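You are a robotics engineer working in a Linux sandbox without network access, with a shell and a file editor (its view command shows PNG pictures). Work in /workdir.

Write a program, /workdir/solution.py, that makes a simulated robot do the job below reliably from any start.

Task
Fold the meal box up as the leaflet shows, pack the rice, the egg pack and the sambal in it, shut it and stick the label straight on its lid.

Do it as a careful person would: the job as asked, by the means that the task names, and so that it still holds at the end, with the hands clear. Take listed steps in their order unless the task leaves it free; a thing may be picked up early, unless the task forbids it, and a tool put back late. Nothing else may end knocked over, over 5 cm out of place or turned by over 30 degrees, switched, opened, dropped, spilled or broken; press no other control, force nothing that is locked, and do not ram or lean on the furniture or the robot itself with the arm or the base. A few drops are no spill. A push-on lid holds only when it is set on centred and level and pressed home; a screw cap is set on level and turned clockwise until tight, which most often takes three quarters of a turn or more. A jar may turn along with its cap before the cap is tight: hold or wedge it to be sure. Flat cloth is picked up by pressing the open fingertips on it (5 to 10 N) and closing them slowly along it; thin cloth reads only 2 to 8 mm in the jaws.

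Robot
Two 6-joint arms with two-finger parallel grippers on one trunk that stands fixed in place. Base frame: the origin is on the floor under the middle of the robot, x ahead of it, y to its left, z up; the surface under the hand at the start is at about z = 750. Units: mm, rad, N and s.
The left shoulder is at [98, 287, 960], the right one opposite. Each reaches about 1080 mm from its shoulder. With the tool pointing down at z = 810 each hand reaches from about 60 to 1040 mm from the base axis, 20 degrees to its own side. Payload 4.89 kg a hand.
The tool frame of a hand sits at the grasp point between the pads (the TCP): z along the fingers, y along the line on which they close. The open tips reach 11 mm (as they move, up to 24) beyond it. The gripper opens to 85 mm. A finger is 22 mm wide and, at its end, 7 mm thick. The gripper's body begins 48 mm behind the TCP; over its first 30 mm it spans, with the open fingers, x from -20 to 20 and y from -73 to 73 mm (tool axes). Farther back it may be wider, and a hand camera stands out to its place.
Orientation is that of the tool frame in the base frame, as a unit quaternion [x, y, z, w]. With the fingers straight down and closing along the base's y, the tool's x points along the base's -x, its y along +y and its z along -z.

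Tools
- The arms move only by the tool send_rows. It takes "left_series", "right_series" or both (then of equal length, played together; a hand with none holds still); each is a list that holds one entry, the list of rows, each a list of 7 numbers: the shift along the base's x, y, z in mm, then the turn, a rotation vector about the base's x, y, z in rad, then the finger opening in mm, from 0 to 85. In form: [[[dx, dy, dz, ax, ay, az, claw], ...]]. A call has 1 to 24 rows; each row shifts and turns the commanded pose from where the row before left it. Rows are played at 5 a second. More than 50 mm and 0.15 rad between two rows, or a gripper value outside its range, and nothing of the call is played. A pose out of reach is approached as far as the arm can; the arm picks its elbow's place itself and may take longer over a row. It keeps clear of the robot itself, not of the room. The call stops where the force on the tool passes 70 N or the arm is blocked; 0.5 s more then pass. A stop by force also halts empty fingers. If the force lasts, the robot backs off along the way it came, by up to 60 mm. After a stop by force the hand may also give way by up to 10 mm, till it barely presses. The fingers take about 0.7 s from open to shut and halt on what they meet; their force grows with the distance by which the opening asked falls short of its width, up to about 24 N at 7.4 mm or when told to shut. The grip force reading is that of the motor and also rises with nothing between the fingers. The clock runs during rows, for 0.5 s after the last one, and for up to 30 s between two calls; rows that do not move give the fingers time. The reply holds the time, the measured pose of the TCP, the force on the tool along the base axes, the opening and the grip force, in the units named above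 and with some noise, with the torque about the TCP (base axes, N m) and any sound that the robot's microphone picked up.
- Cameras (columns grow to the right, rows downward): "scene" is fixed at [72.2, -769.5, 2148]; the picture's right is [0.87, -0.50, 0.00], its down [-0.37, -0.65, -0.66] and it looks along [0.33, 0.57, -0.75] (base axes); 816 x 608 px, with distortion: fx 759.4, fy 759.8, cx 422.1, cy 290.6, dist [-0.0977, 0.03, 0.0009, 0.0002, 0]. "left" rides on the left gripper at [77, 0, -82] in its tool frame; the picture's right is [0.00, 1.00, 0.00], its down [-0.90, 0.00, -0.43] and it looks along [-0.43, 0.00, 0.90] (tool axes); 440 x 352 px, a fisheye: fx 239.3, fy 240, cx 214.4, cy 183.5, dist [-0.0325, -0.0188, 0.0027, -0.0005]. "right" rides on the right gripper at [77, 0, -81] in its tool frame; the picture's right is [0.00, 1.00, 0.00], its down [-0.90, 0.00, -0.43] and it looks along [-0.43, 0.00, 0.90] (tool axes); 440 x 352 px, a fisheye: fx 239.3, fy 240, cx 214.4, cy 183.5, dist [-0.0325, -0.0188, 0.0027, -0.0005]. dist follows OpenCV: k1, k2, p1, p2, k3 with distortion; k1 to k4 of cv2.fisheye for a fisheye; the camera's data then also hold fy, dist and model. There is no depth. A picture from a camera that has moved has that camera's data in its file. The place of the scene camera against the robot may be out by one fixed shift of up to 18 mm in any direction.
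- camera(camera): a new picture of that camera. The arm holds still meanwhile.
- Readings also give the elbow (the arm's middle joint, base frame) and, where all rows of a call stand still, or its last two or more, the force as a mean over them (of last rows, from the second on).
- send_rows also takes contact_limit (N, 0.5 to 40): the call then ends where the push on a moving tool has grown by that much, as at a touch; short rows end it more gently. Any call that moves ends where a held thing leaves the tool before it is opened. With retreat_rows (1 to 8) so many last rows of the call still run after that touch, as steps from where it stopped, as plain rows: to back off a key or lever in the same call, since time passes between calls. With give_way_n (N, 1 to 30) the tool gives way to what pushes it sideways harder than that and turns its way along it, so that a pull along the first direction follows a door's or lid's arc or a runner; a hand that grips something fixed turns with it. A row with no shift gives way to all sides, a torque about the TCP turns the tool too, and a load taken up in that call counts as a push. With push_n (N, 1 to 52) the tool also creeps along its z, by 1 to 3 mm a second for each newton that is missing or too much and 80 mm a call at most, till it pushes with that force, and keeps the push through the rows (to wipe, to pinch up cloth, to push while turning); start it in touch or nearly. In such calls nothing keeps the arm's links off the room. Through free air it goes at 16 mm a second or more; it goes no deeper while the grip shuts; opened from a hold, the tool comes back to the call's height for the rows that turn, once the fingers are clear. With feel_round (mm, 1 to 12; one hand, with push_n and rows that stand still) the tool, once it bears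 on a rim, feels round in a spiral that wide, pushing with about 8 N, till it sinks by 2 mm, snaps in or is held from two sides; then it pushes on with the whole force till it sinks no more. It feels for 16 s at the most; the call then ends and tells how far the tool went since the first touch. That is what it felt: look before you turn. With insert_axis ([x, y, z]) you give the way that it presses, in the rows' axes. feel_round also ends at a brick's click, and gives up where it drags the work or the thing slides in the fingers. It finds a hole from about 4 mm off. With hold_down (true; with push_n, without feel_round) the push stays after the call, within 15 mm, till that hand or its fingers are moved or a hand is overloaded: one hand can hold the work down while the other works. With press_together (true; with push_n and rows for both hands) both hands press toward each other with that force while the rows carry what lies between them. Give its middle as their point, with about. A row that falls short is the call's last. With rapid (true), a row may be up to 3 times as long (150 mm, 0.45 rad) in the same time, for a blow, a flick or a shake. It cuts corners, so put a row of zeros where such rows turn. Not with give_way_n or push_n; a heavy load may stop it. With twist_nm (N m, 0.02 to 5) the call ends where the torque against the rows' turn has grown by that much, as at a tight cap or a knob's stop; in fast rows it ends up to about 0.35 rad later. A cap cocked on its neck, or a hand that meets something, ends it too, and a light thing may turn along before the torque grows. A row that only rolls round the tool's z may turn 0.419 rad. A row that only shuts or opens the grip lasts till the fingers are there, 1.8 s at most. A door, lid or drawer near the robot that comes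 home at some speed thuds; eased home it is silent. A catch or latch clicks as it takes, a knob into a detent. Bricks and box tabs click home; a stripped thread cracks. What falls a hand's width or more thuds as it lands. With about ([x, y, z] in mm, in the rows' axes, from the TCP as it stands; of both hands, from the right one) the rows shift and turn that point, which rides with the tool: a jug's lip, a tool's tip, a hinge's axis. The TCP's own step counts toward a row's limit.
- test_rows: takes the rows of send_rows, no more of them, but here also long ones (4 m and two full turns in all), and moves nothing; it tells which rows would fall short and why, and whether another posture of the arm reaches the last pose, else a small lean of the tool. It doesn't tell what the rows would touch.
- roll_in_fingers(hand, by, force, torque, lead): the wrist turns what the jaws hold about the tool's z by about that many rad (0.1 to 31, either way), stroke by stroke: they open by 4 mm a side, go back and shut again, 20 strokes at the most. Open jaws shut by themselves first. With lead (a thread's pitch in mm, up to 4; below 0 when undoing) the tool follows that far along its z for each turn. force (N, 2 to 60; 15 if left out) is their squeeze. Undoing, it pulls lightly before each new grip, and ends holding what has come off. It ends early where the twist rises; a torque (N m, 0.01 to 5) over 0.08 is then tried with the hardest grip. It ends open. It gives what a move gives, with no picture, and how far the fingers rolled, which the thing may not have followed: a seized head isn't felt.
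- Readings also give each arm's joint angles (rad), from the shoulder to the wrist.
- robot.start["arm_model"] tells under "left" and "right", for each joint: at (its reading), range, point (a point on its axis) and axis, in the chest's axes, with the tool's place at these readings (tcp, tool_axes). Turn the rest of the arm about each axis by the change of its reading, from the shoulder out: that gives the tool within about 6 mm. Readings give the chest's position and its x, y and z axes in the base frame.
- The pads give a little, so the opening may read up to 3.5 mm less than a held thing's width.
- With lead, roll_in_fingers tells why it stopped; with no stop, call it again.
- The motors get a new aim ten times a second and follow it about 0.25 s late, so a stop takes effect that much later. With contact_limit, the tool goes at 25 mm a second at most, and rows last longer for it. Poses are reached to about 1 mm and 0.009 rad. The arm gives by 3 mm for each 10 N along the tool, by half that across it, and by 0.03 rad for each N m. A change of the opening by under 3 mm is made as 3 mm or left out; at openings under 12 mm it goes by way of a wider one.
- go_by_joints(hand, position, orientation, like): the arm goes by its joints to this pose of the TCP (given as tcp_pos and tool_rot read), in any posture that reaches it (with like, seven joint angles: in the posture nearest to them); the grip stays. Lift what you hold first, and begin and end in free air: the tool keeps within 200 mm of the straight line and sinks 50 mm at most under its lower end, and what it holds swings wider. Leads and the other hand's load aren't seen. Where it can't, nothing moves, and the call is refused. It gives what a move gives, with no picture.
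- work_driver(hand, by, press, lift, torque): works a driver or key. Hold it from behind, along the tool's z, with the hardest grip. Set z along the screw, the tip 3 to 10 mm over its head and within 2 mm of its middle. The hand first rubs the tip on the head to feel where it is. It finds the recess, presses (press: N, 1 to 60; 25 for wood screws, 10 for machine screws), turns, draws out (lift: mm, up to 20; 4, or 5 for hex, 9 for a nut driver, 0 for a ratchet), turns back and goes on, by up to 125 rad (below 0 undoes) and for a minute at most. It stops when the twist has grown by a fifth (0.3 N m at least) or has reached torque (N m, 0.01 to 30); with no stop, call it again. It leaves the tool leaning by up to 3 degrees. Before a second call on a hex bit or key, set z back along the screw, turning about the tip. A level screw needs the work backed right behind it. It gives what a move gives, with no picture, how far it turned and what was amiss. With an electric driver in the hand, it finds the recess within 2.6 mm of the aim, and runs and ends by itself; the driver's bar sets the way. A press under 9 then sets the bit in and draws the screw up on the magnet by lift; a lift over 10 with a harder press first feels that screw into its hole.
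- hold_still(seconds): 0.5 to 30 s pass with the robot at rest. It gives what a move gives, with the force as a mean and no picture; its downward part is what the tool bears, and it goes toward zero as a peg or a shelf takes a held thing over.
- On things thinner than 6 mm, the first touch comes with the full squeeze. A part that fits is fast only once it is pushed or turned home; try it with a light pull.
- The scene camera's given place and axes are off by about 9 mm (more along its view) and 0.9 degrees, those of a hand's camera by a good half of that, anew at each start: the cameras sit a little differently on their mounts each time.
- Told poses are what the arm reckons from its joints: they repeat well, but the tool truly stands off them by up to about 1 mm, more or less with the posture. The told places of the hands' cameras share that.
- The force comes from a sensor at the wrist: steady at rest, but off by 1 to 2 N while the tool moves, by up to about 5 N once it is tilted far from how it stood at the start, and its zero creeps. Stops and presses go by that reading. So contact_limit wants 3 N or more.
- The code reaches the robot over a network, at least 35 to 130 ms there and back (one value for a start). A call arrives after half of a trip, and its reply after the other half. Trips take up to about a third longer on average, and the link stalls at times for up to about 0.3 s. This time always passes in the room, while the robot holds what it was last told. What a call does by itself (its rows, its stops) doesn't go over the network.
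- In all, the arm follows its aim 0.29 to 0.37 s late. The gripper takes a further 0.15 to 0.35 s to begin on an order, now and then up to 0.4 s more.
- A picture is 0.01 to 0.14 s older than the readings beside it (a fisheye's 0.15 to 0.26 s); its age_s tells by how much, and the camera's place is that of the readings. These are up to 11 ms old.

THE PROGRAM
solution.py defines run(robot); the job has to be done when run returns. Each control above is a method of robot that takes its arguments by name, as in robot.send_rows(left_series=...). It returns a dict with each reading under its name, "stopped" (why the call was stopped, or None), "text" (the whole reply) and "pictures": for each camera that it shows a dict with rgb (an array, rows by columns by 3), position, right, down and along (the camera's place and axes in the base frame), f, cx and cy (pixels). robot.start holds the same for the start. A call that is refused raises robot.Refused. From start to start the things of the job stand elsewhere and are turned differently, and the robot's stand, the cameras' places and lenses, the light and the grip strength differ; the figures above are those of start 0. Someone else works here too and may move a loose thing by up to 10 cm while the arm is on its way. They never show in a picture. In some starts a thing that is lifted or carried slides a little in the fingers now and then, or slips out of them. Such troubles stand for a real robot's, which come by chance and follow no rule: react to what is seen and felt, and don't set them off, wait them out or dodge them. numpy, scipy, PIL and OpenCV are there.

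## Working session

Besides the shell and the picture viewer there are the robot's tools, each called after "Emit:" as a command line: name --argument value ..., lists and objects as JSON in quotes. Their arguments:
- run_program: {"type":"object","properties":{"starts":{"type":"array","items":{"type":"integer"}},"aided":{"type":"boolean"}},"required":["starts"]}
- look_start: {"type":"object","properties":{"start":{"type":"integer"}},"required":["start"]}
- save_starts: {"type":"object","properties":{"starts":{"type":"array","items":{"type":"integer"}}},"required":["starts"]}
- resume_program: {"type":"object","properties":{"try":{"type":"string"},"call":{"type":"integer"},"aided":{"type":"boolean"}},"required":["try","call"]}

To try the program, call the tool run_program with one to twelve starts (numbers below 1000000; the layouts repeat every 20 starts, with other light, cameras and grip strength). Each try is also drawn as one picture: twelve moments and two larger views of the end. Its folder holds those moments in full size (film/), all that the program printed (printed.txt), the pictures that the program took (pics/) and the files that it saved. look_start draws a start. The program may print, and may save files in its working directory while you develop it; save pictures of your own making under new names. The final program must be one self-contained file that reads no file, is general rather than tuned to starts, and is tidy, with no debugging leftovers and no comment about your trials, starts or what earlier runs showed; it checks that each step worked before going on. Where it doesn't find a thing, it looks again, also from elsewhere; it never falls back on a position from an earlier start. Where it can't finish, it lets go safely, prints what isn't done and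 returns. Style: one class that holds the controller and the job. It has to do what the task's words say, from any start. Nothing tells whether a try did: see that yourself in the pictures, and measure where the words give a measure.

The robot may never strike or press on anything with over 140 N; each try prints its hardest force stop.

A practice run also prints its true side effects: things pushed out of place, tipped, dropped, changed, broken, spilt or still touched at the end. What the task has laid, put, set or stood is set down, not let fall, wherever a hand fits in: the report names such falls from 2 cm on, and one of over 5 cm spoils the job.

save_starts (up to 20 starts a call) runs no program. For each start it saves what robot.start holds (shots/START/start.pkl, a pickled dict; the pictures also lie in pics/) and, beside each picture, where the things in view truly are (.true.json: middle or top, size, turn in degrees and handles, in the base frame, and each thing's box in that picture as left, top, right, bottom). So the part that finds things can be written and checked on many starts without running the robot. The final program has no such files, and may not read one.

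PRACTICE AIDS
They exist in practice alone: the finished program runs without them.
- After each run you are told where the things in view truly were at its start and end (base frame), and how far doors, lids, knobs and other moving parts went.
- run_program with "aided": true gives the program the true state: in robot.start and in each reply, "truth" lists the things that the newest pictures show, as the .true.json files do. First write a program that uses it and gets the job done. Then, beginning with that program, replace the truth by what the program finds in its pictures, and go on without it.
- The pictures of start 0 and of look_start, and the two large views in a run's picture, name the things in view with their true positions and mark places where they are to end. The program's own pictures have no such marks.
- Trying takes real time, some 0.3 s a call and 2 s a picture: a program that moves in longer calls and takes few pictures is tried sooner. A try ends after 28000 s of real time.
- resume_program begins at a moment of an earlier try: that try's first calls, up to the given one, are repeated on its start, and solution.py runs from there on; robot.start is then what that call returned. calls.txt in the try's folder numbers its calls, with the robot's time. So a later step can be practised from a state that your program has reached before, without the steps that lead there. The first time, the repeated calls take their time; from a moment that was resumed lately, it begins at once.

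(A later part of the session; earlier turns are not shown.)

```bash
cd /workdir; sed -n 1,420p job.py
```

```text
"""Folds a meal box from its flat blank, packs it, shuts it and sticks its label on.

Lengths are in mm and angles in degrees. The pose of a thing is x, y, z and its turn about the vertical.
The box's frame has its origin on the table under the middle of the base, and its axes ahead (toward the lid), left and up.
A target for a hand is a position, an orientation and an opening.
"""
import re
from functools import partial

import cv2
import numpy as np
from scipy.ndimage import binary_closing, binary_erosion, binary_fill_holes, map_coordinates
from scipy.spatial.transform import Rotation as Rot

LEFT, RIGHT = 1, -1
HAND = {LEFT: 'left', RIGHT: 'right'}
DOWN = np.diag([-1.0, 1.0, -1.0])
SHOULDER = (60, 420)
PADS = np.array([0, 30, 113])
PAD_LINES = [[(-10.8, 42.5, -12), (-10.8, 42.5, 5)], [(-6, 42.5, 11.4), (6, 42.5, 11.4)], [(9.5, 44, 10.1), (9.5, 48, 10.1)]]
LOOKOUTS = [(500, 310, 1080), (430, 190, 1100), (620, 430, 1050)]

TABLE, BOARD, FEEDER, CARD = 750.0, 8.0, 75.0, 2.6
HALF_U, HALF_V, WALL, LID_TOP = 60.4, 98.4, 73.0, 76.0
LABEL_V, BAND = -20.8, 36.5
PINCH, LAY = 22.0, 36.0
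# where the red band shows (ahead, left, turn) while the label hangs true over the lid
HANGING = (-9.0, 1.0, 3.0)
LOCKED = ('outer', 'top', 'inner', 'front ear', 'back ear')
# width in the jaws, lean of the hand toward the robot, place in the box (ahead, side)
FOOD = {'rice': (50, 18, 17.5, LEFT), 'egg pack': (48, 18, 22.5, RIGHT), 'sambal': (47, 0, -29, 0)}
# image in which the thing is dark, length and width, heights of its rims, their corner radius, share of them that must show
LOOKS = {'rice': ('not green', (79, 49), (6, 15), 10, 0.4), 'egg pack': ('not red', (70, 48), (1, 20), 3, 0.4),
         'sambal': ('dim', (47, 47), (19, 19), 23.5, 0.68), 'sambal on the table': ('not cream', (47, 47), (0, 19), 23.5, 0.55),
         'label': ('not red', (100, 17), (0, 0), 0.1, 0.45),
         'hanging label': ('not red', (100, 13), (0, 0), 0.1, 0.2)}

# Plan views in the box's frame of what must stay clear of the board and the feeder.
BODY = [(-135, -150), (-135, 150), (95, 150), (95, -150)]
FLAT_SIDE = [(-62, 100), (-62, 251), (62, 251), (62, 100)]
EDGE_FINGER = [(-12, 250), (-12, 276), (12, 276), (12, 250)]
WING_FINGER = [(225, 105), (225, 135), (252, 141), (266, 118)]
WING_HAND = [(200, 90), (200, 135), (322, 165), (333, 135), (310, 90)]
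EAR_HAND = [(118, 135), (150, 238), (116, 275), (60, 275), (-205, 208), (-130, 125)]
EAR_KNUCKLE = [(122, 135), (114, 258), (25, 256), (-118, 190), (-114, 135)]
SIDE_HAND = [(-24, 190), (-22, 338), (22, 338), (24, 190)]
HOLDER = [(-66, 205), (-66, 256), (66, 256), (66, 205)]
EAR_POSES = [((105, 139, 14), 47, 0), ((25, 133, 40), 52, 0), ((-112, 142, 90), 26, 16), ((-106, 140, 45), 28, 19)]
# working hand, its outline, the other hand's outline, its poses nearest to the shoulder (fingertip, lean sideways, lean toward the robot)
STAGES = {'right ears': (RIGHT, EAR_HAND, FLAT_SIDE, EAR_POSES), 'left ears': (LEFT, EAR_KNUCKLE, HOLDER, EAR_POSES),
          'left side': (LEFT, EDGE_FINGER, BODY, [((0, 255, 8), 22, 0)]), 'right side': (RIGHT, SIDE_HAND, BODY, [((0, 255, 8), 22, 0)]),
          'packing': (RIGHT, EDGE_FINGER, BODY, [((-80, 56, 110), 0, 54)])}


# -------------------------------------------------------------------- geometry
def rot(axis, degrees):
    return Rot.from_euler(axis, degrees, degrees=True).as_matrix()


def sin(degrees):
    return np.sin(np.radians(degrees))


def cos(degrees):
    return np.cos(np.radians(degrees))


def placed(points, pose):
    """Points of a thing's frame in the base frame."""
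    c, s = cos(pose[3]), sin(pose[3])
    return points @ np.array([[c, s, 0], [-s, c, 0], [0, 0, 1]]) + pose[:3]


def tool(turn=0.0, left=0.0, near=0.0):
    """Fingers down, turned about their own axis, the hand leaning to the left and toward the robot."""
    return rot('y', -near) @ rot('x', -left) @ rot('z', turn) @ DOWN


def tip_length(opening):
    """How far the fingertips reach beyond the TCP."""
    return 24 - 57 * (cos(6) - np.sqrt(1 - (opening / 114 - sin(6)) ** 2))


def finger_reach(direction, orientation):
    """How far the shut fingers' end stands out from their tip in a direction."""
    x, y, z = direction @ orientation
    return max(7 * abs(x) + 7 * abs(y) - 4 * z + 4 * np.hypot(x, z), 11 * abs(x) + 13 * abs(y) - 7 * z)


def chain(lengths, bends):
    """Reach and height of the lower free edge of a row of hinged panels."""
    a = np.cumsum(bends)
    return np.dot(lengths, cos(a)) + CARD / 2 * sin(a[-1]), np.dot(lengths, sin(a)) + CARD / 2 * (1 - cos(a[-1]))


def beside(angle, length, height, lean):
    """Where the shut fingers' tip stands, out from a flap's hinge, when they touch its outside."""
    up = np.arange(0.0, 42)
    half = np.where(up < 7, 3.7 + np.sqrt(3.3 ** 2 - np.maximum(3.3 - up, 0) ** 2), 13)
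    x = up * sin(lean) - half * cos(lean)
    z = height + up * cos(lean) + half * sin(lean)
    along = (z - CARD / 2 + CARD / 2 * cos(angle)) / sin(angle)
    face = along * cos(angle) + CARD / 2 * sin(angle)
    return np.max((face - x)[along <= length]), height


def outline(corners, spacing=15.0, side=LEFT):
    """Points along a closed polygon, mirrored for the right side."""
    corners = np.array(corners, float) * [1, side]
    return np.vstack([np.linspace(a, b, int(np.linalg.norm(b - a) / spacing) + 1, endpoint=False)
                      for a, b in zip(corners, np.roll(corners, -1, 0))])


def beyond(places, pose, half):
    """How far places (x + iy) lie outside a rectangle with this pose and these half sizes."""
    z = (places - pose[..., :2] @ [1, 1j]) * np.exp(-1j * np.radians(pose[..., 3]))
    x, y = np.abs(z.real) - half[0], np.abs(z.imag) - half[1]
    return np.hypot(np.maximum(x, 0), np.maximum(y, 0)) + np.minimum(np.maximum(x, y), 0)


def gap(points, poses, block):
    """Least distance from points of the box's plan to a rectangle (pose, half sizes), for each pose of the box."""
    return beyond(np.exp(1j * np.radians(poses[:, 3:])) * (points @ [1, 1j]) + poses[:, :2] @ [[1], [1j]], *block).min(1)


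def arm_span(side, tip, left, near, poses):
    """Distance from the shoulder to the wrist, with the fingertip at a point of the box, for each pose of the box."""
    fingers, turn = tool(0, left, near)[:, 2], np.exp(1j * np.radians(poses[:, 3] * side))
    wrist = np.array(tip) - 266 * fingers
    flat = poses[:, 0] + 1j * side * poses[:, 1] + turn * complex(*wrist[:2]) - complex(*SHOULDER)
    ahead = np.sqrt(np.maximum(abs(flat) ** 2 - 134 ** 2, 1))
    lean = (turn * complex(*fingers[:2]) * (ahead - 134j) / flat).real
    return abs(ahead + 1j * (wrist[2] - 210) + 100 * (fingers[2] - 1j * lean) / np.hypot(lean, fingers[2]))


# -------------------------------------------------------------------- the blank
def blank():
    """The blank's panels as they lie flat: parent, foot of the crease, outline."""
    def both_sides(corners):
        return corners + [(u, -v) for u, v in corners[::-1]]

    def both_ends(corners):
        return corners + [(-u, v) for u, v in corners[::-1]]

    panels = {'base': (None, None, both_sides([(-HALF_U, HALF_V), (HALF_U, HALF_V)])),
              'front': ('base', (-HALF_U, 0), both_sides([(-122, 4), (-126, 10), (-133.2, 13), (-133.2, 95), (-HALF_U, 95)])),
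              'back': ('base', (HALF_U, 0), both_sides([(HALF_U, 95), (133.5, 95)])),
              'lid': ('back', (133.5, 0), both_sides([(133.5, 87), (251, 87)])),
              'tuck': ('lid', (251, 0), both_sides([(251, 82), (299, 82), (311, 76.5), (317, 62)]))}
    ear = [(63, 95), (130.8, 95), (128.7, 127), (115.7, 150.4), (63, 150.4)]
    for side, hand in HAND.items():
        for name, parent, crease, corners in (
                ('front ear', 'front', 95, [(-u, v) for u, v in ear]), ('back ear', 'back', 95, ear),
                ('wing', 'lid', 86.9, [(134.4, 87), (142.4, 110), (157.8, 129.4), (184, 148.6), (198, 150.4), (220, 150.4), (243.7, 87)]),
                ('outer', 'base', HALF_V, both_ends([(61.6, HALF_V), (61.6, 171.3)])),
                ('top', hand + ' outer', 171.3, both_ends([(57.7, 171.3), (57.7, 178.2)])),
                ('inner', hand + ' top', 178.2, both_ends([(57.4, 178.2), (54.4, 248.2), (45, 248.2), (42.5, 251), (20, 251), (17.5, 248.2)]))):
            panels[f'{hand} {name}'] = parent, (0, side * crease), [(u, side * v) for u, v in corners]
    return panels


PANELS = blank()


def fold(shape, spacing):
    """Points along the rim of each panel, on both faces, in the box's frame; shape holds the creases' angles."""
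    frames, rims = {}, {}
    for name, (parent, crease, corners) in PANELS.items():
        r, t = frames.get(parent, (np.eye(3), np.array([0, 0, CARD / 2])))
        if parent:
            foot = np.array([*crease, 0.0])
            turn = Rot.from_rotvec(np.cross(np.sign(foot), [0, 0, shape.get(name, 0)]), degrees=True).as_matrix()
            r, t = r @ turn, t + r @ (foot - turn @ foot)
        frames[name] = r, t
        rim = outline(corners, spacing) @ r[:, :2].T + t
        rims[name] = np.array([rim - CARD / 2 * r[:, 2], rim + CARD / 2 * r[:, 2]])
    return rims


def firm(shape):
    """The panels whose place is sure, as they lie flat or are locked."""
    def flat(name):
        return name is None or (not shape.get(name) and flat(PANELS[name][0]))

    locked = [hand for hand in HAND.values() if shape.get(hand + ' outer', 0) > 80]
    return ([name for name in PANELS if flat(name)]
            + [f'{hand} {part}' for hand in locked for part in LOCKED]
            + ['front', 'back'] * (len(locked) == 2) + ['lid', 'tuck', 'left wing', 'right wing'] * (shape.get('lid', 0) > 85))


def prism(length, width, low, high, corner):
    """Rims of a block with rounded corners."""
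    angles = np.add.outer([0, 90, 180, 270], np.linspace(5, 85, 5)).ravel()
    ring = np.stack([cos(angles), sin(angles)], 1)
    rim = outline(corner * ring + np.sign(ring) * [length / 2 - corner, width / 2 - corner], 5)
    return {'block': np.array([np.insert(rim, 2, z, axis=1) for z in (low, high)])}


# -------------------------------------------------------------------- pictures
def project(view, points, mount=None):
    """Pixels of points; mount is the camera's shift, and its turn about the pads, from its told place."""
    mount = view['mount'] if mount is None else mount
    p = ((points - view['position']) @ view['axes'] - PADS - mount[:3]) @ Rot.from_rotvec(mount[3:], degrees=True).as_matrix() + PADS
    radius = np.hypot(p[..., :1], p[..., 1:2]) + 1e-9
    angle = np.arctan2(radius, p[..., 2:])
    bent = angle * (1 + np.polyval([*view['dist'][::-1], 0], np.minimum(angle, 1.2) ** 2))
    return p[..., :2] / radius * bent * [view['f'], view['fy']] + [view['cx'], view['cy']]


def sample(image, pixels):
    return map_coordinates(image, [pixels[..., 1], pixels[..., 0]], order=1, output=float)


def paint(view, polygons, scale=1):
    mask = np.zeros(np.array(view['free'].shape) // scale, np.uint8)
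    for pixels in polygons:
        cv2.fillPoly(mask, [np.int32(((pixels + 0.5) / scale - 0.5) * 16)], 1, shift=4)
    return mask


def hand_balls(opening):
    """Balls (x, y, z, radius) in the tool frame that cover a hand's fingers, and its body."""
    half = opening / 2
    knots = np.array([(half + 5, 8, 13), (half + 7, 40, 15), (half + 17, 55, 20), (np.interp(opening, [0, 85], [38, 52]), 88, 27)])
    finger = np.vstack([np.linspace(a, b, 6) for a, b in zip(knots, knots[1:])])
    fingers = [(0, side * y, tip_length(opening) - up, radius) for side in HAND for y, up, radius in finger]
    body = [(0, 0, -z, 48) for z in range(95, 300, 30)] + [(80, 0, -100, 34)]
    return np.array(fingers + [(0, y, -72, 24) for y in (-20, 0, 20)]), np.array(body)


def table_tint(rgb):
    """The picture's colour of the grey table, which is the least yellow of its large areas."""
    pixels = cv2.blur(rgb.astype(np.float32), (5, 5)).reshape(-1, 3)
    pixels = pixels[(pixels.min(1) > 70) & (pixels.max(1) < 230)]
    warmth = np.log(pixels[:, 0] / pixels[:, 2])
    counts, bins = np.histogram(warmth, np.arange(-0.4, 0.6, 0.02))
    first = np.argmax(counts > 0.25 * counts.max())
    grey = pixels[abs(warmth - bins[first + np.argmax(counts[first:first + 3])] - 0.01) < 0.03].mean(0)
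    return grey / grey.mean()


def make_view(picture, side, hands, tint, mount):
    """A picture with the images that tell the things apart, and the mask of what the hands leave free."""
    view = dict(picture, side=side, hand=hands[side][:2], mount=mount, axes=np.array([picture[k] for k in ('right', 'down', 'along')]).T)
    raw = cv2.GaussianBlur(picture['rgb'].astype(np.float32), (0, 0), 0.7)
    view['colour'] = colour = (raw / tint + 3).astype(np.float32)
    red, green, blue = np.log(colour).transpose(2, 0, 1)
    limit = np.interp(raw[..., :2].mean(2), [40, 140, 210, 235, 255], [0.15, 0.09, 0.075, 0.045, -0.04])
    view['table'] = np.clip(0.5 + (limit - red + blue) / 0.09, 0, 1)
    for key, excess in (('not green', (green - red - 0.15) / 0.24), ('not red', (red - 2 * green + blue - 0.25) / 0.4)):
        view[key] = np.clip(0.5 - excess, 0, 1) * ~binary_erosion(binary_fill_holes(binary_closing(excess > 0, iterations=2)))
    view['dim'] = -2 * blue
    view['not cream'] = cv2.morphologyEx(np.clip(abs(cv2.blur(red - blue, (3, 3)) - 0.12) / 0.07 - 0.6, 0, 1), cv2.MORPH_OPEN, np.ones((7, 7)))
    view['free'] = free = np.zeros(red.shape, np.uint8)
    cv2.circle(free, (int(view['cx']), int(view['cy'])), int(0.95 * view['f']), 1, -1)
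    for hand, (position, axes, opening) in hands.items():
        fingers, body = hand_balls(opening)
        balls = fingers if hand == side else np.vstack([fingers, body])
        middles = position + balls[:, :3] @ axes.T
        radii = view['f'] * np.arcsin(np.minimum(balls[:, 3] / np.linalg.norm(middles - view['position'], axis=1), 1))
        for pixel, radius in zip(project(view, middles), radii):
            cv2.circle(free, tuple(map(int, pixel)), int(radius), 0, -1)
    view['coarse'] = {k: cv2.resize(view['table'] * free, None, fx=1 / k, fy=1 / k, interpolation=cv2.INTER_AREA) for k in (2, 4)}
    return view


def pad_view(view):
    """The view in the frame of its own hand."""
    position, axes = view['hand']
    return dict(view, position=(view['position'] - position) @ axes, axes=axes.T @ view['axes'],
                free=np.ones_like(view['free']), light=np.log(view['colour'].sum(2)) / 0.8)


def pad_edges(view, pose):
    """Points on the outline of the open pads in their own camera, and the outward steps there."""
    lines = np.array([np.linspace(a, b, 10) * [1, side, 1] for side in HAND for a, b in PAD_LINES])
    along = np.gradient(project(view, placed(lines, pose)), axis=1)
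    steps = along[..., ::-1] * [1, -1] / np.linalg.norm(along, axis=2, keepdims=True) * np.sign(lines[..., 1:2])
    return lines.reshape(-1, 3), steps.reshape(-1, 2)


def silhouette(rims, sure, view, pose):
    """Points of the sure parts on a thing's outline in a picture, and the outward steps there (a pixel or a millimetre)."""
    pixels = {name: project(view, placed(rim, pose)) for name, rim in rims.items()}
    cover = paint(view, [face for name in sure for face in pixels[name]])
    cover |= cv2.dilate(paint(view, [face for name in rims if name not in sure for face in pixels[name]]), np.ones((9, 9)))
    clear = view['free'] * (1 - cover)
    found = []
    for name in sure:
        points, ahead = (rims[name] + np.roll(rims[name], -1, 1)) / 2, np.roll(pixels[name], -1, 1)
        along, faces = (ahead - pixels[name]).mean(0), (ahead + pixels[name]) / 2
        length = np.linalg.norm(along, axis=1, keepdims=True) + 1e-9
        stretch = np.maximum(view['f'] / np.linalg.norm(placed(points[0], pose) - view['position'], axis=1, keepdims=True), 1)
        for way in (1, -1):
            step = way * along[:, ::-1] * [1, -1] / length * stretch
            outer = np.argmax((faces * step).sum(2), 0), np.arange(len(step))
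            keep = np.min([sample(image, faces[outer] + k * step) for image, k in ((clear, 2.5), (clear, 5), (view['free'], -4))], 0) > 0.7
            found.append(np.hstack([points[outer], step])[keep & (length[:, 0] > 1.5)])
    found = np.vstack(found)
    return found[:, :3], found[:, 3:]


def find_edges(view, outside, pixels, steps, reach):
    """Where the image named outside rises along each outward step, and whether it does."""
    offsets = np.arange(-reach - 4, reach + 4.1, 0.5)
    line = pixels[:, None] + offsets[:, None] * steps[:, None]
    kernel = np.array([[-1] * 6 + [-0.6, -0.3, 0, 0.3, 0.6] + [1] * 6]) / 6.9
    rise = cv2.filter2D(sample(view[outside], line), -1, kernel)[:, 8:-8]
    best = np.arange(len(pixels)), np.argmax(rise * (1 - 0.3 * (offsets[8:-8] / reach) ** 2), 1)
    edges = line[:, 8:-8][best]
    seen = (rise[best] > 0.45) & (sample(view['free'], edges + 3 * steps) * sample(view['free'], edges - 3 * steps) > 0.9)
    offsets = np.arange(-2.5, 2.6, 0.25)
    line = edges[:, None] + offsets[:, None] * steps[:, None]
    slope = sum(np.gradient(sample(view['colour'][..., k], line), axis=1) ** 2 for k in range(3)) * np.hanning(len(offsets)) + 1e-12
    return edges + steps * (slope @ offsets / slope.sum(1))[:, None], seen


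def track(views, outside, edge_points, pose, spread, reaches):
    """Fits a pose to the edges in the pictures and, if spread has twelve more entries, also the cameras' mounts.

    Returns the pose, the share of the outline that was found, and how far the pose may be off.
    """
    mounts = {view['side']: view['mount'] for view in views}
    x = np.concatenate([pose] + [mounts.get(side, np.zeros(6)) for side in HAND])
    basis = np.eye(16)[np.flatnonzero(spread)] * np.pad(spread, (0, 16 - len(spread)))
    change = np.zeros(len(basis))
    for reach in reaches:
        slopes, misses, seen = [], [], []
        for view in views:
            points, steps = edge_points(view, x[:4])
            if len(points) == 0:
                continue
            mount = slice(4, 10) if view['side'] == LEFT else slice(10, 16)
            pixels = [project(view, placed(points, y[:4]), y[mount]) for y in (x, *(x + basis / 100))]
            edges, found = find_edges(view, outside, pixels[0], steps, reach)
            across = steps / (steps ** 2).sum(1, keepdims=True)
            slopes.append(100 * ((pixels[1:] - pixels[0]) * across).sum(2).T)
            misses.append(((edges - pixels[0]) * across).sum(1))
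            seen.append(found)
        if not seen:
            return pose, 0.0, np.inf
        slopes, misses, seen = np.vstack(slopes), np.concatenate(misses), np.concatenate(seen)
        step = np.zeros(len(basis))
        for width in (reach, reach / 2, reach / 3, reach / 4, reach / 4):
            weights = seen / (1 + ((misses - slopes @ step) / width) ** 2) ** 2 / 4
            step = np.linalg.solve(slopes.T * weights @ slopes + np.eye(len(basis)), slopes.T * weights @ misses - change)
        change, x = change + step, x + step @ basis
        for side, mount in mounts.items():
            mount[:] = x[4:10] if side == LEFT else x[10:]
    fits = seen & (abs(misses - slopes @ step) < 1.6)
    found, whole = (slopes.T * k @ slopes / 4 + np.eye(len(basis)) for k in (fits, 1))
    doubt = np.sqrt(np.diag(basis.T @ np.linalg.inv(found) @ basis))
    return x[:4], np.linalg.eigvals(np.linalg.solve(whole, found)).real.min(), np.max(doubt[:4] * [1, 1, 0, 2])


def contrast(views, rims, pose, scale):
    """How much table shows just outside the box's outline, less what shows inside it."""
    points = placed(np.vstack([rim.mean(0) for rim in rims.values()]), pose)
    ends = np.cumsum([rim.shape[1] for rim in rims.values()])
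    total = 0.0
    for view in views:
        mask = paint(view, np.split(project(view, points), ends[:-1]), scale)
        total += (view['coarse'][scale] * (cv2.dilate(mask, np.ones((5, 5))) - 2.0 * mask)).sum()
    return total


def search(views, rims, pose, reach):
    """The likeliest poses of the box within reach of a pose."""
    def best(middle, ranges, steps, count):
        grid = np.meshgrid(*(np.arange(-(r // s), r // s + 1) * s for r, s in zip(ranges, steps)))
        poses = middle + np.insert(np.stack(grid, -1).reshape(-1, 3), 2, 0, axis=1)
        return poses[np.argsort([-contrast(views, rims, p, 4) for p in poses])[:count]]

    coarse = np.array([24.0, 24.0, 9.0])
    found = best(pose, (reach, reach, 45), coarse, 5)
    for k in (2, 3, 5):
        found = [best(p, coarse / k, coarse / k, 1)[0] for p in found]
    return sorted(found, key=lambda p: -contrast(views, rims, p, 4))


def spots(view, outside, middle, reach, size, turns):
    """Poses of the likeliest dark patches of this length and width on a level plane."""
    steps = np.arange(-reach, reach, 3.0)
    grid = middle + np.stack(np.meshgrid(steps, steps, 0), -1)[:, :, 0]
    pixels = project(view, grid)
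    seen = np.float32(sample(view['free'], pixels) > 0.5)
    value = seen * np.float32(sample(view[outside], pixels))
    span = 3 * np.arange(-(size[0] // 5) - 5, size[0] // 5 + 6)
    scores = []
    for turn in turns:
        z = (span + 1j * span[:, None]) * np.exp(-1j * np.radians(turn))
        out = np.maximum(abs(z.real) - size[0] / 2, abs(z.imag) - size[1] / 2) if size[0] > size[1] else abs(z) - size[0] / 2
        means = []
        for area in (out < -1, (out > 2) & (out < 14)):
            total, share = (cv2.filter2D(image, -1, np.float32(area / area.sum()), borderType=cv2.BORDER_CONSTANT) for image in (value, seen))
            means.append(np.where(share > 0.6, total / np.maximum(share, 0.6), np.nan))
        scores.append(np.nan_to_num(means[1] - means[0]))
    best = np.max(scores, 0)
    peaks = sorted(map(tuple, np.argwhere((best > 0.25) & (best == cv2.dilate(best, np.ones((15, 15)))))), key=lambda k: -best[k])
    return [np.array([*grid[k], turns[np.argmax([score[k] for score in scores])]]) for k in peaks[:6]]


def recognise(views, name, middle, reach, turns=range(0, 180, 6)):
    """The pose of a food, or of the label's red band, on the level of middle and within reach of it; None if it does not show."""
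    for outside, size, heights, corner, least in (look for key, look in LOOKS.items() if key.startswith(name)):
        edge_points, oblong = partial(silhouette, prism(*size, *heights, corner), ['block']), size[0] > size[1]
        for pose in spots(views[0], outside, middle + [0, 0, np.mean(heights)], reach, size, turns if oblong else [0]):
            pose[2] = middle[2]
            pose, support, doubt = track(views, outside, edge_points, pose, [10, 10, 0, 8 * oblong], (8, 4, 3))
            if support > least and doubt < 7:
                return pose
    return None


class Job:
    """The controller and the job. A step that goes wrong raises RuntimeError and is done again."""

    def __init__(self, robot):
        self.robot, self.state = robot, robot.start
        self.troubles = (RuntimeError, robot.Refused)
```

```bash
cd /workdir; sed -n 420,860p job.py
```

```text
        self.troubles = (RuntimeError, robot.Refused)
        self.aim = {s: self.pose(s) for s in HAND}
        self.grip = {s: self.opening(s) for s in HAND}
        self.mounts = {s: np.zeros(6) for s in HAND}
        self.tints = {s: [] for s in HAND}
        self.views, self.shape, self.taken, self.laid, self.clicks = [], {}, set(), set(), 0
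        self.box = np.array([520.0, 20.0, TABLE, 0.0])
        self.board = self.feeder = self.feeder_foot = self.nearest_x = None

    # ---------------------------------------------------------------- moving
    @property
    def origin(self):
        return np.array([*self.box[:2], TABLE])

    @property
    def axes(self):
        return rot('z', self.box[3])

    def read(self, side, what):
        return np.array(self.state[f'{HAND[side]}_{what}'], float)

    def pose(self, side):
        return self.read(side, 'tcp_pos'), Rot.from_quat(self.read(side, 'tool_rot')).as_matrix()

    def opening(self, side):
        return float(np.clip(self.read(side, 'gripper_width'), 0, 85))

    def tip(self, side):
        """The measured place of the fingertips in the box's frame."""
        p, r = self.pose(side)
        return (p + r[:, 2] * tip_length(self.grip[side]) - self.origin) @ self.axes

    def at(self, point, orientation, opening=0.0, across=0.0):
        """The target that puts the fingertips, or a point across from them, at a point of the box's frame."""
        r = self.axes @ orientation
        return self.origin + self.axes @ np.array(point, float) - r @ [0, across, tip_length(opening)], r, opening

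    def shifted(self, target, shift):
        return (target[0] + self.axes @ np.array(shift, float), *target[1:])

    def by(self, side, shift, opening=None):
        return self.shifted((*self.aim[side], self.grip[side] if opening is None else opening), shift)

    def overlook(self, side):
        return self.at([-10, 240 * side, 230], tool(-90 * side, left=15 * side), 85)

    def send(self, rows, **options):
        self.state = self.robot.send_rows(**{HAND[s] + '_series': [r] for s, r in rows.items()}, **options)
        self.clicks += self.state['text'].count('click')
        return self.state['stopped']

    def rows(self, side, way, step, turn):
        """The rows that take a hand through a list of targets, each of which may name its own step, and the targets after each row."""
        (p0, r0), rows, targets = self.aim[side], [], []
        if Rot.from_matrix(way[0][1] @ r0.T).magnitude() > 2.3:
            way = [((p0 + way[0][0]) / 2, DOWN, way[0][2])] + way
        for p, r, opening, *pace in way:
            d, w = p - p0, Rot.from_matrix(r @ r0.T).as_rotvec()
            n = int(max(1, np.ceil(np.linalg.norm(d) / (pace[0] if pace else step)), np.ceil(np.linalg.norm(w) / turn)))
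            rows += [[*map(float, d / n), *map(float, w / n), float(opening)]] * n
            targets += [(p0 + d * k / n, Rot.from_rotvec(w * k / n).as_matrix() @ r0, opening) for k in range(1, n + 1)]
            p0, r0 = p, r
        return rows, targets

    def move(self, ways, step=48.0, turn=0.145, rest=0, **options):
        """Takes the hands through their lists of targets; tells whether a touch ended that early."""
        plans = {s: self.rows(s, way, step, turn) for s, way in ways.items()}
        count = max(len(rows) for rows, _ in plans.values()) + rest
        padded = {s: rows + [[0.0] * 6 + rows[-1][6:]] * (count - len(rows)) for s, (rows, _) in plans.items()}
        for first in range(0, count, 24):
            stopped = self.send({s: rows[first:first + 24] for s, rows in padded.items()}, **options)
            row = stopped and re.search(r'row (\d+)', self.state['text'])
            done = first + (int(row[1]) if row else 24)
            remaining = {s: targets[min(done, len(targets)) - 1:] for s, (_, targets) in plans.items()}
            shortfall = max(self.settle(s, targets[0], stopped) for s, targets in remaining.items())
            if stopped and 'left the tool' in stopped:
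                return self.move(remaining, rest=rest, **options)
            if stopped and 'as much as was asked' in stopped:
                return True
            if stopped or shortfall > 25:
                raise RuntimeError(stopped or 'a pose is out of reach')
        return False

    def settle(self, side, target, stopped):
        """Keeps the record of a hand's commanded pose true; returns how far the hand is from its target."""
        shortfall = np.linalg.norm(target[0] - self.pose(side)[0])
        adrift = shortfall > (2.2 if np.linalg.norm(self.read(side, 'force')) < 4 else 25)
        self.aim[side], self.grip[side] = self.pose(side) if stopped or adrift else target[:2], target[2]
        return shortfall

    def push(self, side, direction, force, rows=8, **options):
        self.send({side: [[0.0] * 6 + [float(self.grip[side])]] * rows}, push_n=force,
                  insert_axis=[float(x) for x in self.axes @ direction], **options)
        self.aim[side] = self.pose(side)

    def lean_on(self, side, direction, force, zero=0.0):
        """Moves a hand on step by step till it presses with this force; no step is long enough to overshoot it."""
        way = self.axes @ direction
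        stiffness = np.interp(abs(way @ self.aim[side][1][:, 2]), [0, 1], [6.7, 3.8])
        for _ in range(12):
            missing = force + (self.read(side, 'force') - zero) @ way
            if missing < 1 + force / 20:
                return
            self.move({side: [self.by(side, np.multiply(direction, missing / stiffness))]}, step=1.5, rest=2)

    def withdraw(self, side, shift, opening=None):
        self.move({side: [self.by(side, shift, opening)]}, rest=1)
        self.aim[side] = self.pose(side)

    def let_go(self, side):
        self.withdraw(side, [0, 0, 22], min(self.grip[side] + 4, 85) if self.grip[side] else 0)

    def wait(self, seconds):
        self.state = self.robot.hold_still(seconds=seconds)

    def note(self, text):
        pass

    def stand_clear(self):
        """Draws each hand back along its fingers, up and sideways, from wherever a step has left it."""
        for side in sorted(HAND, key=lambda s: -self.tip(s)[2]):
            (p, r), (_, v, z) = self.pose(side), self.tip(side)
            opening = 50 if z > 180 else self.opening(side)
            back = self.shifted((p - 60 * r[:, 2], r, opening), [0, 0, 10])
            up = self.shifted(back, [0, 0, max(130 - z + 60 * r[2, 2], 0)])
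            self.aim[side] = p, r
            for way in ([(p, r, opening), back], [up, self.shifted(up, [0, side * max(215 - v * side, 0), 0])]):
                try:
                    self.move({side: way}, step=20, rest=1)
                except self.troubles as trouble:
                    print(f'While drawing back: {trouble}')

    # ---------------------------------------------------------------- looking
    def look(self, *sides):
        hands = {s: (*self.pose(s), self.opening(s)) for s in HAND}
        self.views = []
        for side in sides or HAND:
            picture = self.robot.camera(camera=HAND[side])['pictures'][HAND[side]]
            if len(self.tints[side]) < 5:
                self.tints[side].append(table_tint(picture['rgb']))
            give = [0, 0, 0.09 * max(self.read(side, 'force')[2] - 3, 0)]
            picture = dict(picture, position=np.add(picture['position'], give))
            self.views.append(make_view(picture, side, hands, np.median(self.tints[side], 0), self.mounts[side]))
        return self.views

    def fit(self, views, guess, spread=(15, 15, 0, 5), reaches=(12, 6, 3, 3)):
        return track(views, 'table', partial(silhouette, fold(self.shape, 6), firm(self.shape)), guess, spread, reaches)[:2]

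    def locate(self, reach=120):
        """Finds the box in new pictures; returns how far its edges are from where they were taken to be, or None if it does not show."""
        pose, support = self.fit(self.look(), self.box)
        if support < 0.5:
            for guess in search(self.views, fold(self.shape, 40), self.box, reach)[:2]:
                other = self.fit(self.views, guess)
                if other[1] > max(support + 0.15, 0.45):
                    pose, support = other
        self.note(f'L{support:.2f}')
        if support < 0.33:
            return None
        shift, self.box = np.linalg.norm((pose - self.box) * [1, 1, 0, 2]), pose
        return shift

    def lookouts(self, *sides):
        """Takes the hands to one high place after another."""
        for place in LOOKOUTS:
            self.move({s: [(np.multiply(place, [1, s, 1]), DOWN, 85)] for s in sides}, rest=1)
            yield place

    def hunt(self, side, name, height):
        """The pose of a thing at about this height over the table, on a hand's half of it."""
        for _ in self.lookouts(side):
            pose = recognise(self.look(side), name, np.array([620, 280 * side, self.box[2] + height]), 330)
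            if pose is not None and not self.in_box(pose, 12):
                return pose
        raise RuntimeError(f'the {name} is not to be seen')

    def stand_off(self):
        """Takes both hands to their places beside the box, and finds it."""
        for _ in range(3):
            self.move({s: [self.overlook(s)] for s in HAND})
            shift = self.locate()
            if shift is not None and shift < 30:
                return
            if shift is None and all(self.locate(240) is None for _ in self.lookouts(*HAND)):
                break
        raise RuntimeError('the box is not to be seen')

    def gauge(self, panel):
        """Measures a crease's angle in the last pictures; where they leave it open, the expected angle stands."""
        expected = self.shape.get(panel, 0)
        self.note(f'G{panel}')
        return max(np.arange(-25, 101, 2.5), key=lambda angle: contrast(self.views, fold({**self.shape, panel: angle}, 40), self.box, 2)
                   - 0.3 * abs(angle - expected))

    def approach(self, hover):
        """Takes the hands to their places over the box, and follows if it has been moved meanwhile."""
        self.move(hover())
        for _ in range(3):
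            if (self.locate() or 0) < 8:
                return
            self.move({s: way[-1:] for s, way in hover().items()})
        raise RuntimeError('the box does not stay in its place')

    def hold(self, side, force):
        """Presses the box on the table, and makes sure that it is where the hand expected it."""
        self.push(side, [0, 0, -1], force, hold_down=True)
        self.note('held')
        if (self.locate() or 0) > 16:
            raise RuntimeError('the box has been moved')

    def survey(self):
        """Finds the blank and learns from it how the cameras sit on the hands; finds the board and the feeder."""
        self.look()
        for _ in self.lookouts(*HAND):
            self.box = search(self.look(), fold({}, 40), np.array([520, 20, TABLE, 0]), 240)[0]
            if self.calibrate():
                break
        else:
            raise RuntimeError('the blank is not to be seen')
        self.nearest_x = self.box[0] - 25
        rice, egg = (self.hunt(LEFT, name, BOARD) for name in ('rice', 'egg pack'))
        self.board = np.array([*(egg + 0.05 * (egg - rice))[:3], egg[3] + 90]), (138, 62)
        label = self.label_pose(self.hunt(RIGHT, 'label', FEEDER))
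        self.feeder, self.feeder_foot = ((np.append(placed([ahead, 0, 0], label), label[3]), (half, 60)) for ahead, half in ((25, 71), (41, 55)))
        self.note('surveyed')

    def calibrate(self):
        """Fits the cameras' mounts to their own pads and to the blank; tells whether all pictures agree."""
        views = []
        for side in HAND:
            self.mounts[side][:] = 0
            self.move({-side: [self.at([0, -330 * side, 280], tool(60 * side), 85)]})
            for point, r in (([90, 20, 330], tool(-10 * side)), ([60, 70, 230], tool(-90 * side)),
                             ([30, 150, 130], tool(-75 * side, left=35 * side)), ([-20, 60, 130], tool(0, near=25))):
                self.move({side: [self.at(np.multiply(point, [1, side, 1]), r, 85)]}, rest=1)
                views += self.look(side)
        self.move({s: [self.overlook(s)] for s in HAND})
        track([pad_view(v) for v in views], 'light', pad_edges, np.zeros(4), [0] * 4 + [5, 5, 8, 0, 0, 0] * 2, (24, 12, 6, 3, 3))
        self.box, _ = self.fit(views, self.box, [30, 30, 1, 10] + [0.4, 0.4, 0.8, 0.5, 0.5, 0.5] * 2, (16, 10, 5, 3, 3))
        supports = [self.fit([view], self.box, (8, 8, 0, 3), (3,))[1] for view in views]
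        self.note(f'calibrated {np.round(supports, 2).tolist()}')
        return min(supports) > 0.2

    @staticmethod
    def label_pose(band):
        """The pose of the label's middle, turned toward its red band, which lies on the side away from the robot."""
        pose = np.array([*band[:3], band[3] % 180 - 90])
        return np.append(placed([-BAND, 0, 0], pose), pose[3])

    # ---------------------------------------------------------------- making room
    def wing_trouble(self, side):
        """How far a hand lacks room or reach at its wing of the flat lid."""
        room = min(gap(outline(hand, side=side), self.box[None], block)[0] for hand, block in ((WING_FINGER, self.board), (WING_HAND, self.feeder)))
        way = np.linalg.norm(placed([290, 125 * side, 0], self.box)[:2] - np.multiply(SHOULDER, [1, side]))
        return 3 * max(8 - room, 0) + max(way - 800, 0) / 5

    def turn_blank(self):
        """Pushes the left side flap toward the robot, which swings the lid away from the feeder."""
        start, r = np.array([76, 205, 0]), tool(-90)
        self.approach(lambda: {LEFT: [self.at(start + [0, 0, 110], r)]})
        self.move({LEFT: [self.at(start + [0, 0, 3], r)]}, rest=1)
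        self.push(LEFT, [0, 0, -1], 3, rows=6)
        self.move({LEFT: [self.by(LEFT, [-75, 0, 0])]}, step=6, rest=1, push_n=3)
        self.aim[LEFT] = self.pose(LEFT)
        self.move({LEFT: [self.by(LEFT, [8, 0, 3]), self.by(LEFT, [10, 0, 80])]})
        self.stand_off()
        self.note('blank turned')

    def best_place(self, stage, food):
        """The way to a place for the box where the given stage, and if possible the later ones, can be done."""
        grid = np.meshgrid(self.nearest_x + np.arange(0, 171, 10), np.arange(-160, 221, 10), self.box[2], np.arange(-30, 31, 5))
        poses = np.vstack([self.box, np.stack(grid, -1).reshape(-1, 4)])
        x, y, _, turn = poses.T
        cost = (np.maximum(520 - x, 0) / 15) ** 2 + (np.maximum(x - 620, 0) / 30) ** 2 + (np.maximum(abs(y) - 50, 0) / 40) ** 2 + (turn / 7) ** 2
        cost += np.abs(poses - self.box) @ [0.005, 0.005, 0, 0.02] + 7 * (np.arange(len(poses)) > 0)
        blocks = {LEFT: self.board, RIGHT: self.feeder}

        def crowding(points, block):
            return (np.maximum(24 - gap(points, poses, block), 0) / 3) ** 2

        for name in list(STAGES)[list(STAGES).index(stage):]:
            side, hand, holder, tight = STAGES[name]
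            cramp = (np.maximum(195 - np.min([arm_span(side, *pose, poses) for pose in tight], 0), 0) / 5) ** 2
            cost += (1 if name == stage else 0.03) * (cramp + crowding(outline(hand, side=side), blocks[side])
                                                      + crowding(outline(holder, side=-side), blocks[-side]))

        def from_food(poses):
            return np.full(len(poses), np.inf) if food is None else beyond(complex(*food[:2]), poses, (HALF_U, HALF_V))

        cost += (np.maximum(120 - from_food(poses), 0) / 6) ** 2
        lying = np.vstack([outline(BODY)] + [outline(FLAT_SIDE, side=s) for s in HAND if self.shape.get(HAND[s] + ' outer', 0) < 80])
        cost += crowding(lying, self.board) + crowding(lying, self.feeder_foot)
        for i in np.argsort(cost):
            if i == 0:
                return []
            for detour in (0, 30, 60, 90):
                half = (self.box + poses[i]) / 2
                half[0] = max(half[0] - detour, self.nearest_x)
                way = np.vstack([np.linspace(self.box, half, 7), np.linspace(half, poses[i], 7)])
                gaps = [gap(lying, way, block) for block in (self.board, self.feeder_foot)] + [from_food(way) - 35]
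                if all(g.min() >= min(g[0], 15) - 2 for g in gaps):
                    return [half, poses[i]]

    def make_room(self, stage, food=None):
        """Slides the box by its upright tuck flap to where the hands have room for a stage of the work."""
        r = tool(90, near=-4)
        for _ in range(2):
            places = self.best_place(stage, food)
            if not places:
                return
            ahead = np.interp(self.gauge('back'), [70, 84, 90, 100], [137, 80, 78, 40])
            self.approach(lambda: {RIGHT: [self.at([70, -190, 290], r, 85), self.at([ahead + 5, 0, 290], r, 85)], LEFT: [self.overlook(LEFT)]})
            self.move({RIGHT: [self.at([ahead, 0, 228], r, 85)]})
            self.move({RIGHT: [self.at([79, 0, 215], r)]}, rest=4)
            self.note('tuck held')
            self.check_tuck(RIGHT)
            way = []
            for place in places:
                self.box = place
                way.append(self.at([79, 0, 215], r))
            self.move({RIGHT: way, LEFT: [self.overlook(LEFT)]}, step=15, turn=0.06, rest=1)
            self.leave_tuck(RIGHT)
            self.stand_off()
            self.note('slid')
            if np.linalg.norm((self.box - places[-1]) * [1, 1, 0, 2]) < 14:
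                return

    def leave_tuck(self, side):
        self.move({side: [self.by(side, [0, 0, 2], 60)]}, rest=1)
        self.move({side: [self.by(side, [3, 0, 65]), self.by(side, [-10, 195 * side, 65])]})

    # ---------------------------------------------------------------- folding
    def catch_edge(self, side, inward, force):
        """Lands the shut fingers beside a flat flap and presses them against its cut edge."""
        zero = self.read(side, 'force')
        if self.move({side: [self.by(side, [0, 0, -7.5])]}, step=0.7, contact_limit=3):
            self.push(side, [0, 0, -1], 4, rows=5)
        else:
            self.move({side: [self.by(side, [0, 0, 3])]})
        self.note('landed')
        self.lean_on(side, inward, force, zero)
        self.note('edge')

    def lift_edge(self, side, edge, outward, r, opening, force, arc):
        """Presses the pad of the outer finger against a flat flap's cut edge and lifts it along an arc; returns the targets of that way."""
        start = self.at(edge + 9 * outward + [0, 0, 6.3] + 3.3 * r[:, 2], r, opening, across=np.sign(outward @ r[:, 1]) * (opening / 2 + 3.4))
        self.move({side: [self.shifted(start, [0, 0, 55]), start]}, rest=1)
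        self.catch_edge(side, -outward, force)
        way = [self.by(side, shift) for shift in arc]
        self.move({side: way}, step=15, rest=5)
        self.note('lifted')
        return way

    def hold_base(self, side, hover, r):
        """One hand presses the base on the table while the other one waits over its start."""
        lean = tool(-90 * side, left=30 * side)
        self.approach(lambda: {side: [self.at([-22, 70 * side, 110], lean, 30)], -side: [self.at(hover, r)]})
        self.move({side: [self.at([-22, 0, 10], lean, 30)]})
        self.hold(side, 32)

    def hold_flat_side(self, side):
        r = tool(-90 * side, left=3 * side)
        self.approach(lambda: {side: [self.at([-25, 225 * side, 110], r, 80)]})
        self.move({side: [self.at([0, 228 * side, 8], r, 80)]})
        self.hold(side, 28)

    def release(self, holder):
        self.let_go(holder)
        self.move({s: [self.by(s, [0, 20 * s, 80])] for s in HAND})

    def behind_lid(self, side, angle, radius=176, sideways=120, lead=0.0):
        """The target that touches the lid's outside when the back wall stands at this angle."""
        lean = np.interp(angle, [30, 70], [10, 0])
        x, z = beside(angle, radius, radius * sin(angle) - np.interp(angle, [30, 90], [28, 22]) * sin(max(angle, 90)), lean)
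        return self.at([HALF_U + x - lead, sideways * side, z], tool(-90 * side, left=side * np.interp(sideways, [114, 120], [0, 12]), near=-lean))

    def before_front(self, side, angle, lead=0.0):
        """The target that touches the front wall's outside when it stands at this angle."""
        lean = np.interp(angle, [50, 120], [22, 5])
        x, z = beside(angle, WALL, WALL * sin(angle) - 16 * sin(max(angle, 90)), lean)
        return self.at([-HALF_U - x + lead, -50 * side, z], tool(-90 * side, near=lean))

    def lift_back(self):
        """Lifts the lid by the cut edge of a wing: a little, so that the pad gets a firm seat under the edge, and then far."""
        def arc(angles, shortening):
            points = [chain([WALL, 98 - np.interp(a, *shortening)], [a, min(0.7 * a, 13)]) for a in angles]
            return [[x - WALL - 98, 0, z] for x, z in points]

        for _ in range(3):
            if min(map(self.wing_trouble, HAND)) > 16:
                self.turn_blank()
        side = min((RIGHT, LEFT), key=self.wing_trouble)
        edge, normal = np.array([231.5, 120 * side, 0]), np.array([0.944, 0.33 * side, 0])
        lift = partial(self.lift_edge, side, edge, normal, tool(-70.7 * side, near=-11), 44)
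        self.hold_base(-side, edge + 13 * normal + [0, 0, 110], tool(-70.7 * side))
        lift(11, arc((1, 2.5, 5, 8, 12, 16, 20, 24, 28), ([0], [0])))
        way = lift(6, arc((2.5, 5, 8, 12, 16, 21, 27, 34, 42, 50, 58, 66, 72, 78), ([0, 40, 78], [0, 4, 16])))
        self.shape['back'] = 28
        self.move({side: way[-2:6:-1] + [self.shifted(way[7], [35, 0, 0])]}, step=30)
        self.release(-side)

    def fold_back(self):
        """Bends the back wall far past upright, so that it springs back to about upright."""
        side = min((RIGHT, LEFT), key=self.wing_trouble)
        back = partial(self.behind_lid, side)
        self.hold_flat_side(-side)
        first = back(22, 176, 114, -6)
        self.move({side: [self.shifted(first, [0, 80 * side, 140]), self.shifted(first, [20, 10 * side, 90]), first]})
        path = [(a, 176, 114, 3) for a in (28, 36, 45, 55, 65, 75, 85, 95, 105, 115)]
        path += [(122, 160, 80), (128, 125, 30), (134, 103, -15), (143, 103, -15), (151, 103, -15), (157, 103, -15)]
        self.shape.update({'back': 85, 'left back ear': -20, 'right back ear': -20})
        self.move({side: [back(*p) for p in path]}, step=25)
        self.wait(4)
        self.note('back held')
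        self.move({side: [back(*p) for p in path[::-1][3:11]]}, step=35)
        self.withdraw(side, [15, 70 * side, 0])
        self.release(-side)

    def lift_front(self):
        self.make_room('right ears')
        r = tool(90)
        self.hold_base(LEFT, [-147, -120, 110], r)
        arc = [[75 * (1 - cos(a)), 0, WALL * sin(a)] for a in range(3, 52, 3)]
        for _ in range(2):
            self.lift_edge(RIGHT, np.array([-133.2, -30, 0]), np.array([-1, 0, 0]), tool(90, near=14), 30, 14, arc)
            if self.read(RIGHT, 'force') @ self.axes[:, 0] < -3:
                break
        self.shape['front'] = 20
        self.withdraw(RIGHT, [-34, 0, -12])
        self.move({RIGHT: [self.at([-147, -120, 90], r)]})
        self.release(LEFT)

    def fold_front(self):
        front = partial(self.before_front, RIGHT)
        self.hold_flat_side(LEFT)
        first = front(19, -10)
        self.move({RIGHT: [self.shifted(first, [10, -170, 130]), self.shifted(first, [0, 0, 70]), first]})
        path = [(19, 3), (26, 3), (33, 3), (41, 2), (50, 1)] + [(a, 0) for a in (60, 70, 80, 90, 100, 110, 120, 131, 141, 150, 158)]
        self.shape.update({'front': 85, 'left front ear': -11, 'right front ear': -11})
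        self.move({RIGHT: [front(*p) for p in path]}, step=15)
        self.wait(4)
```

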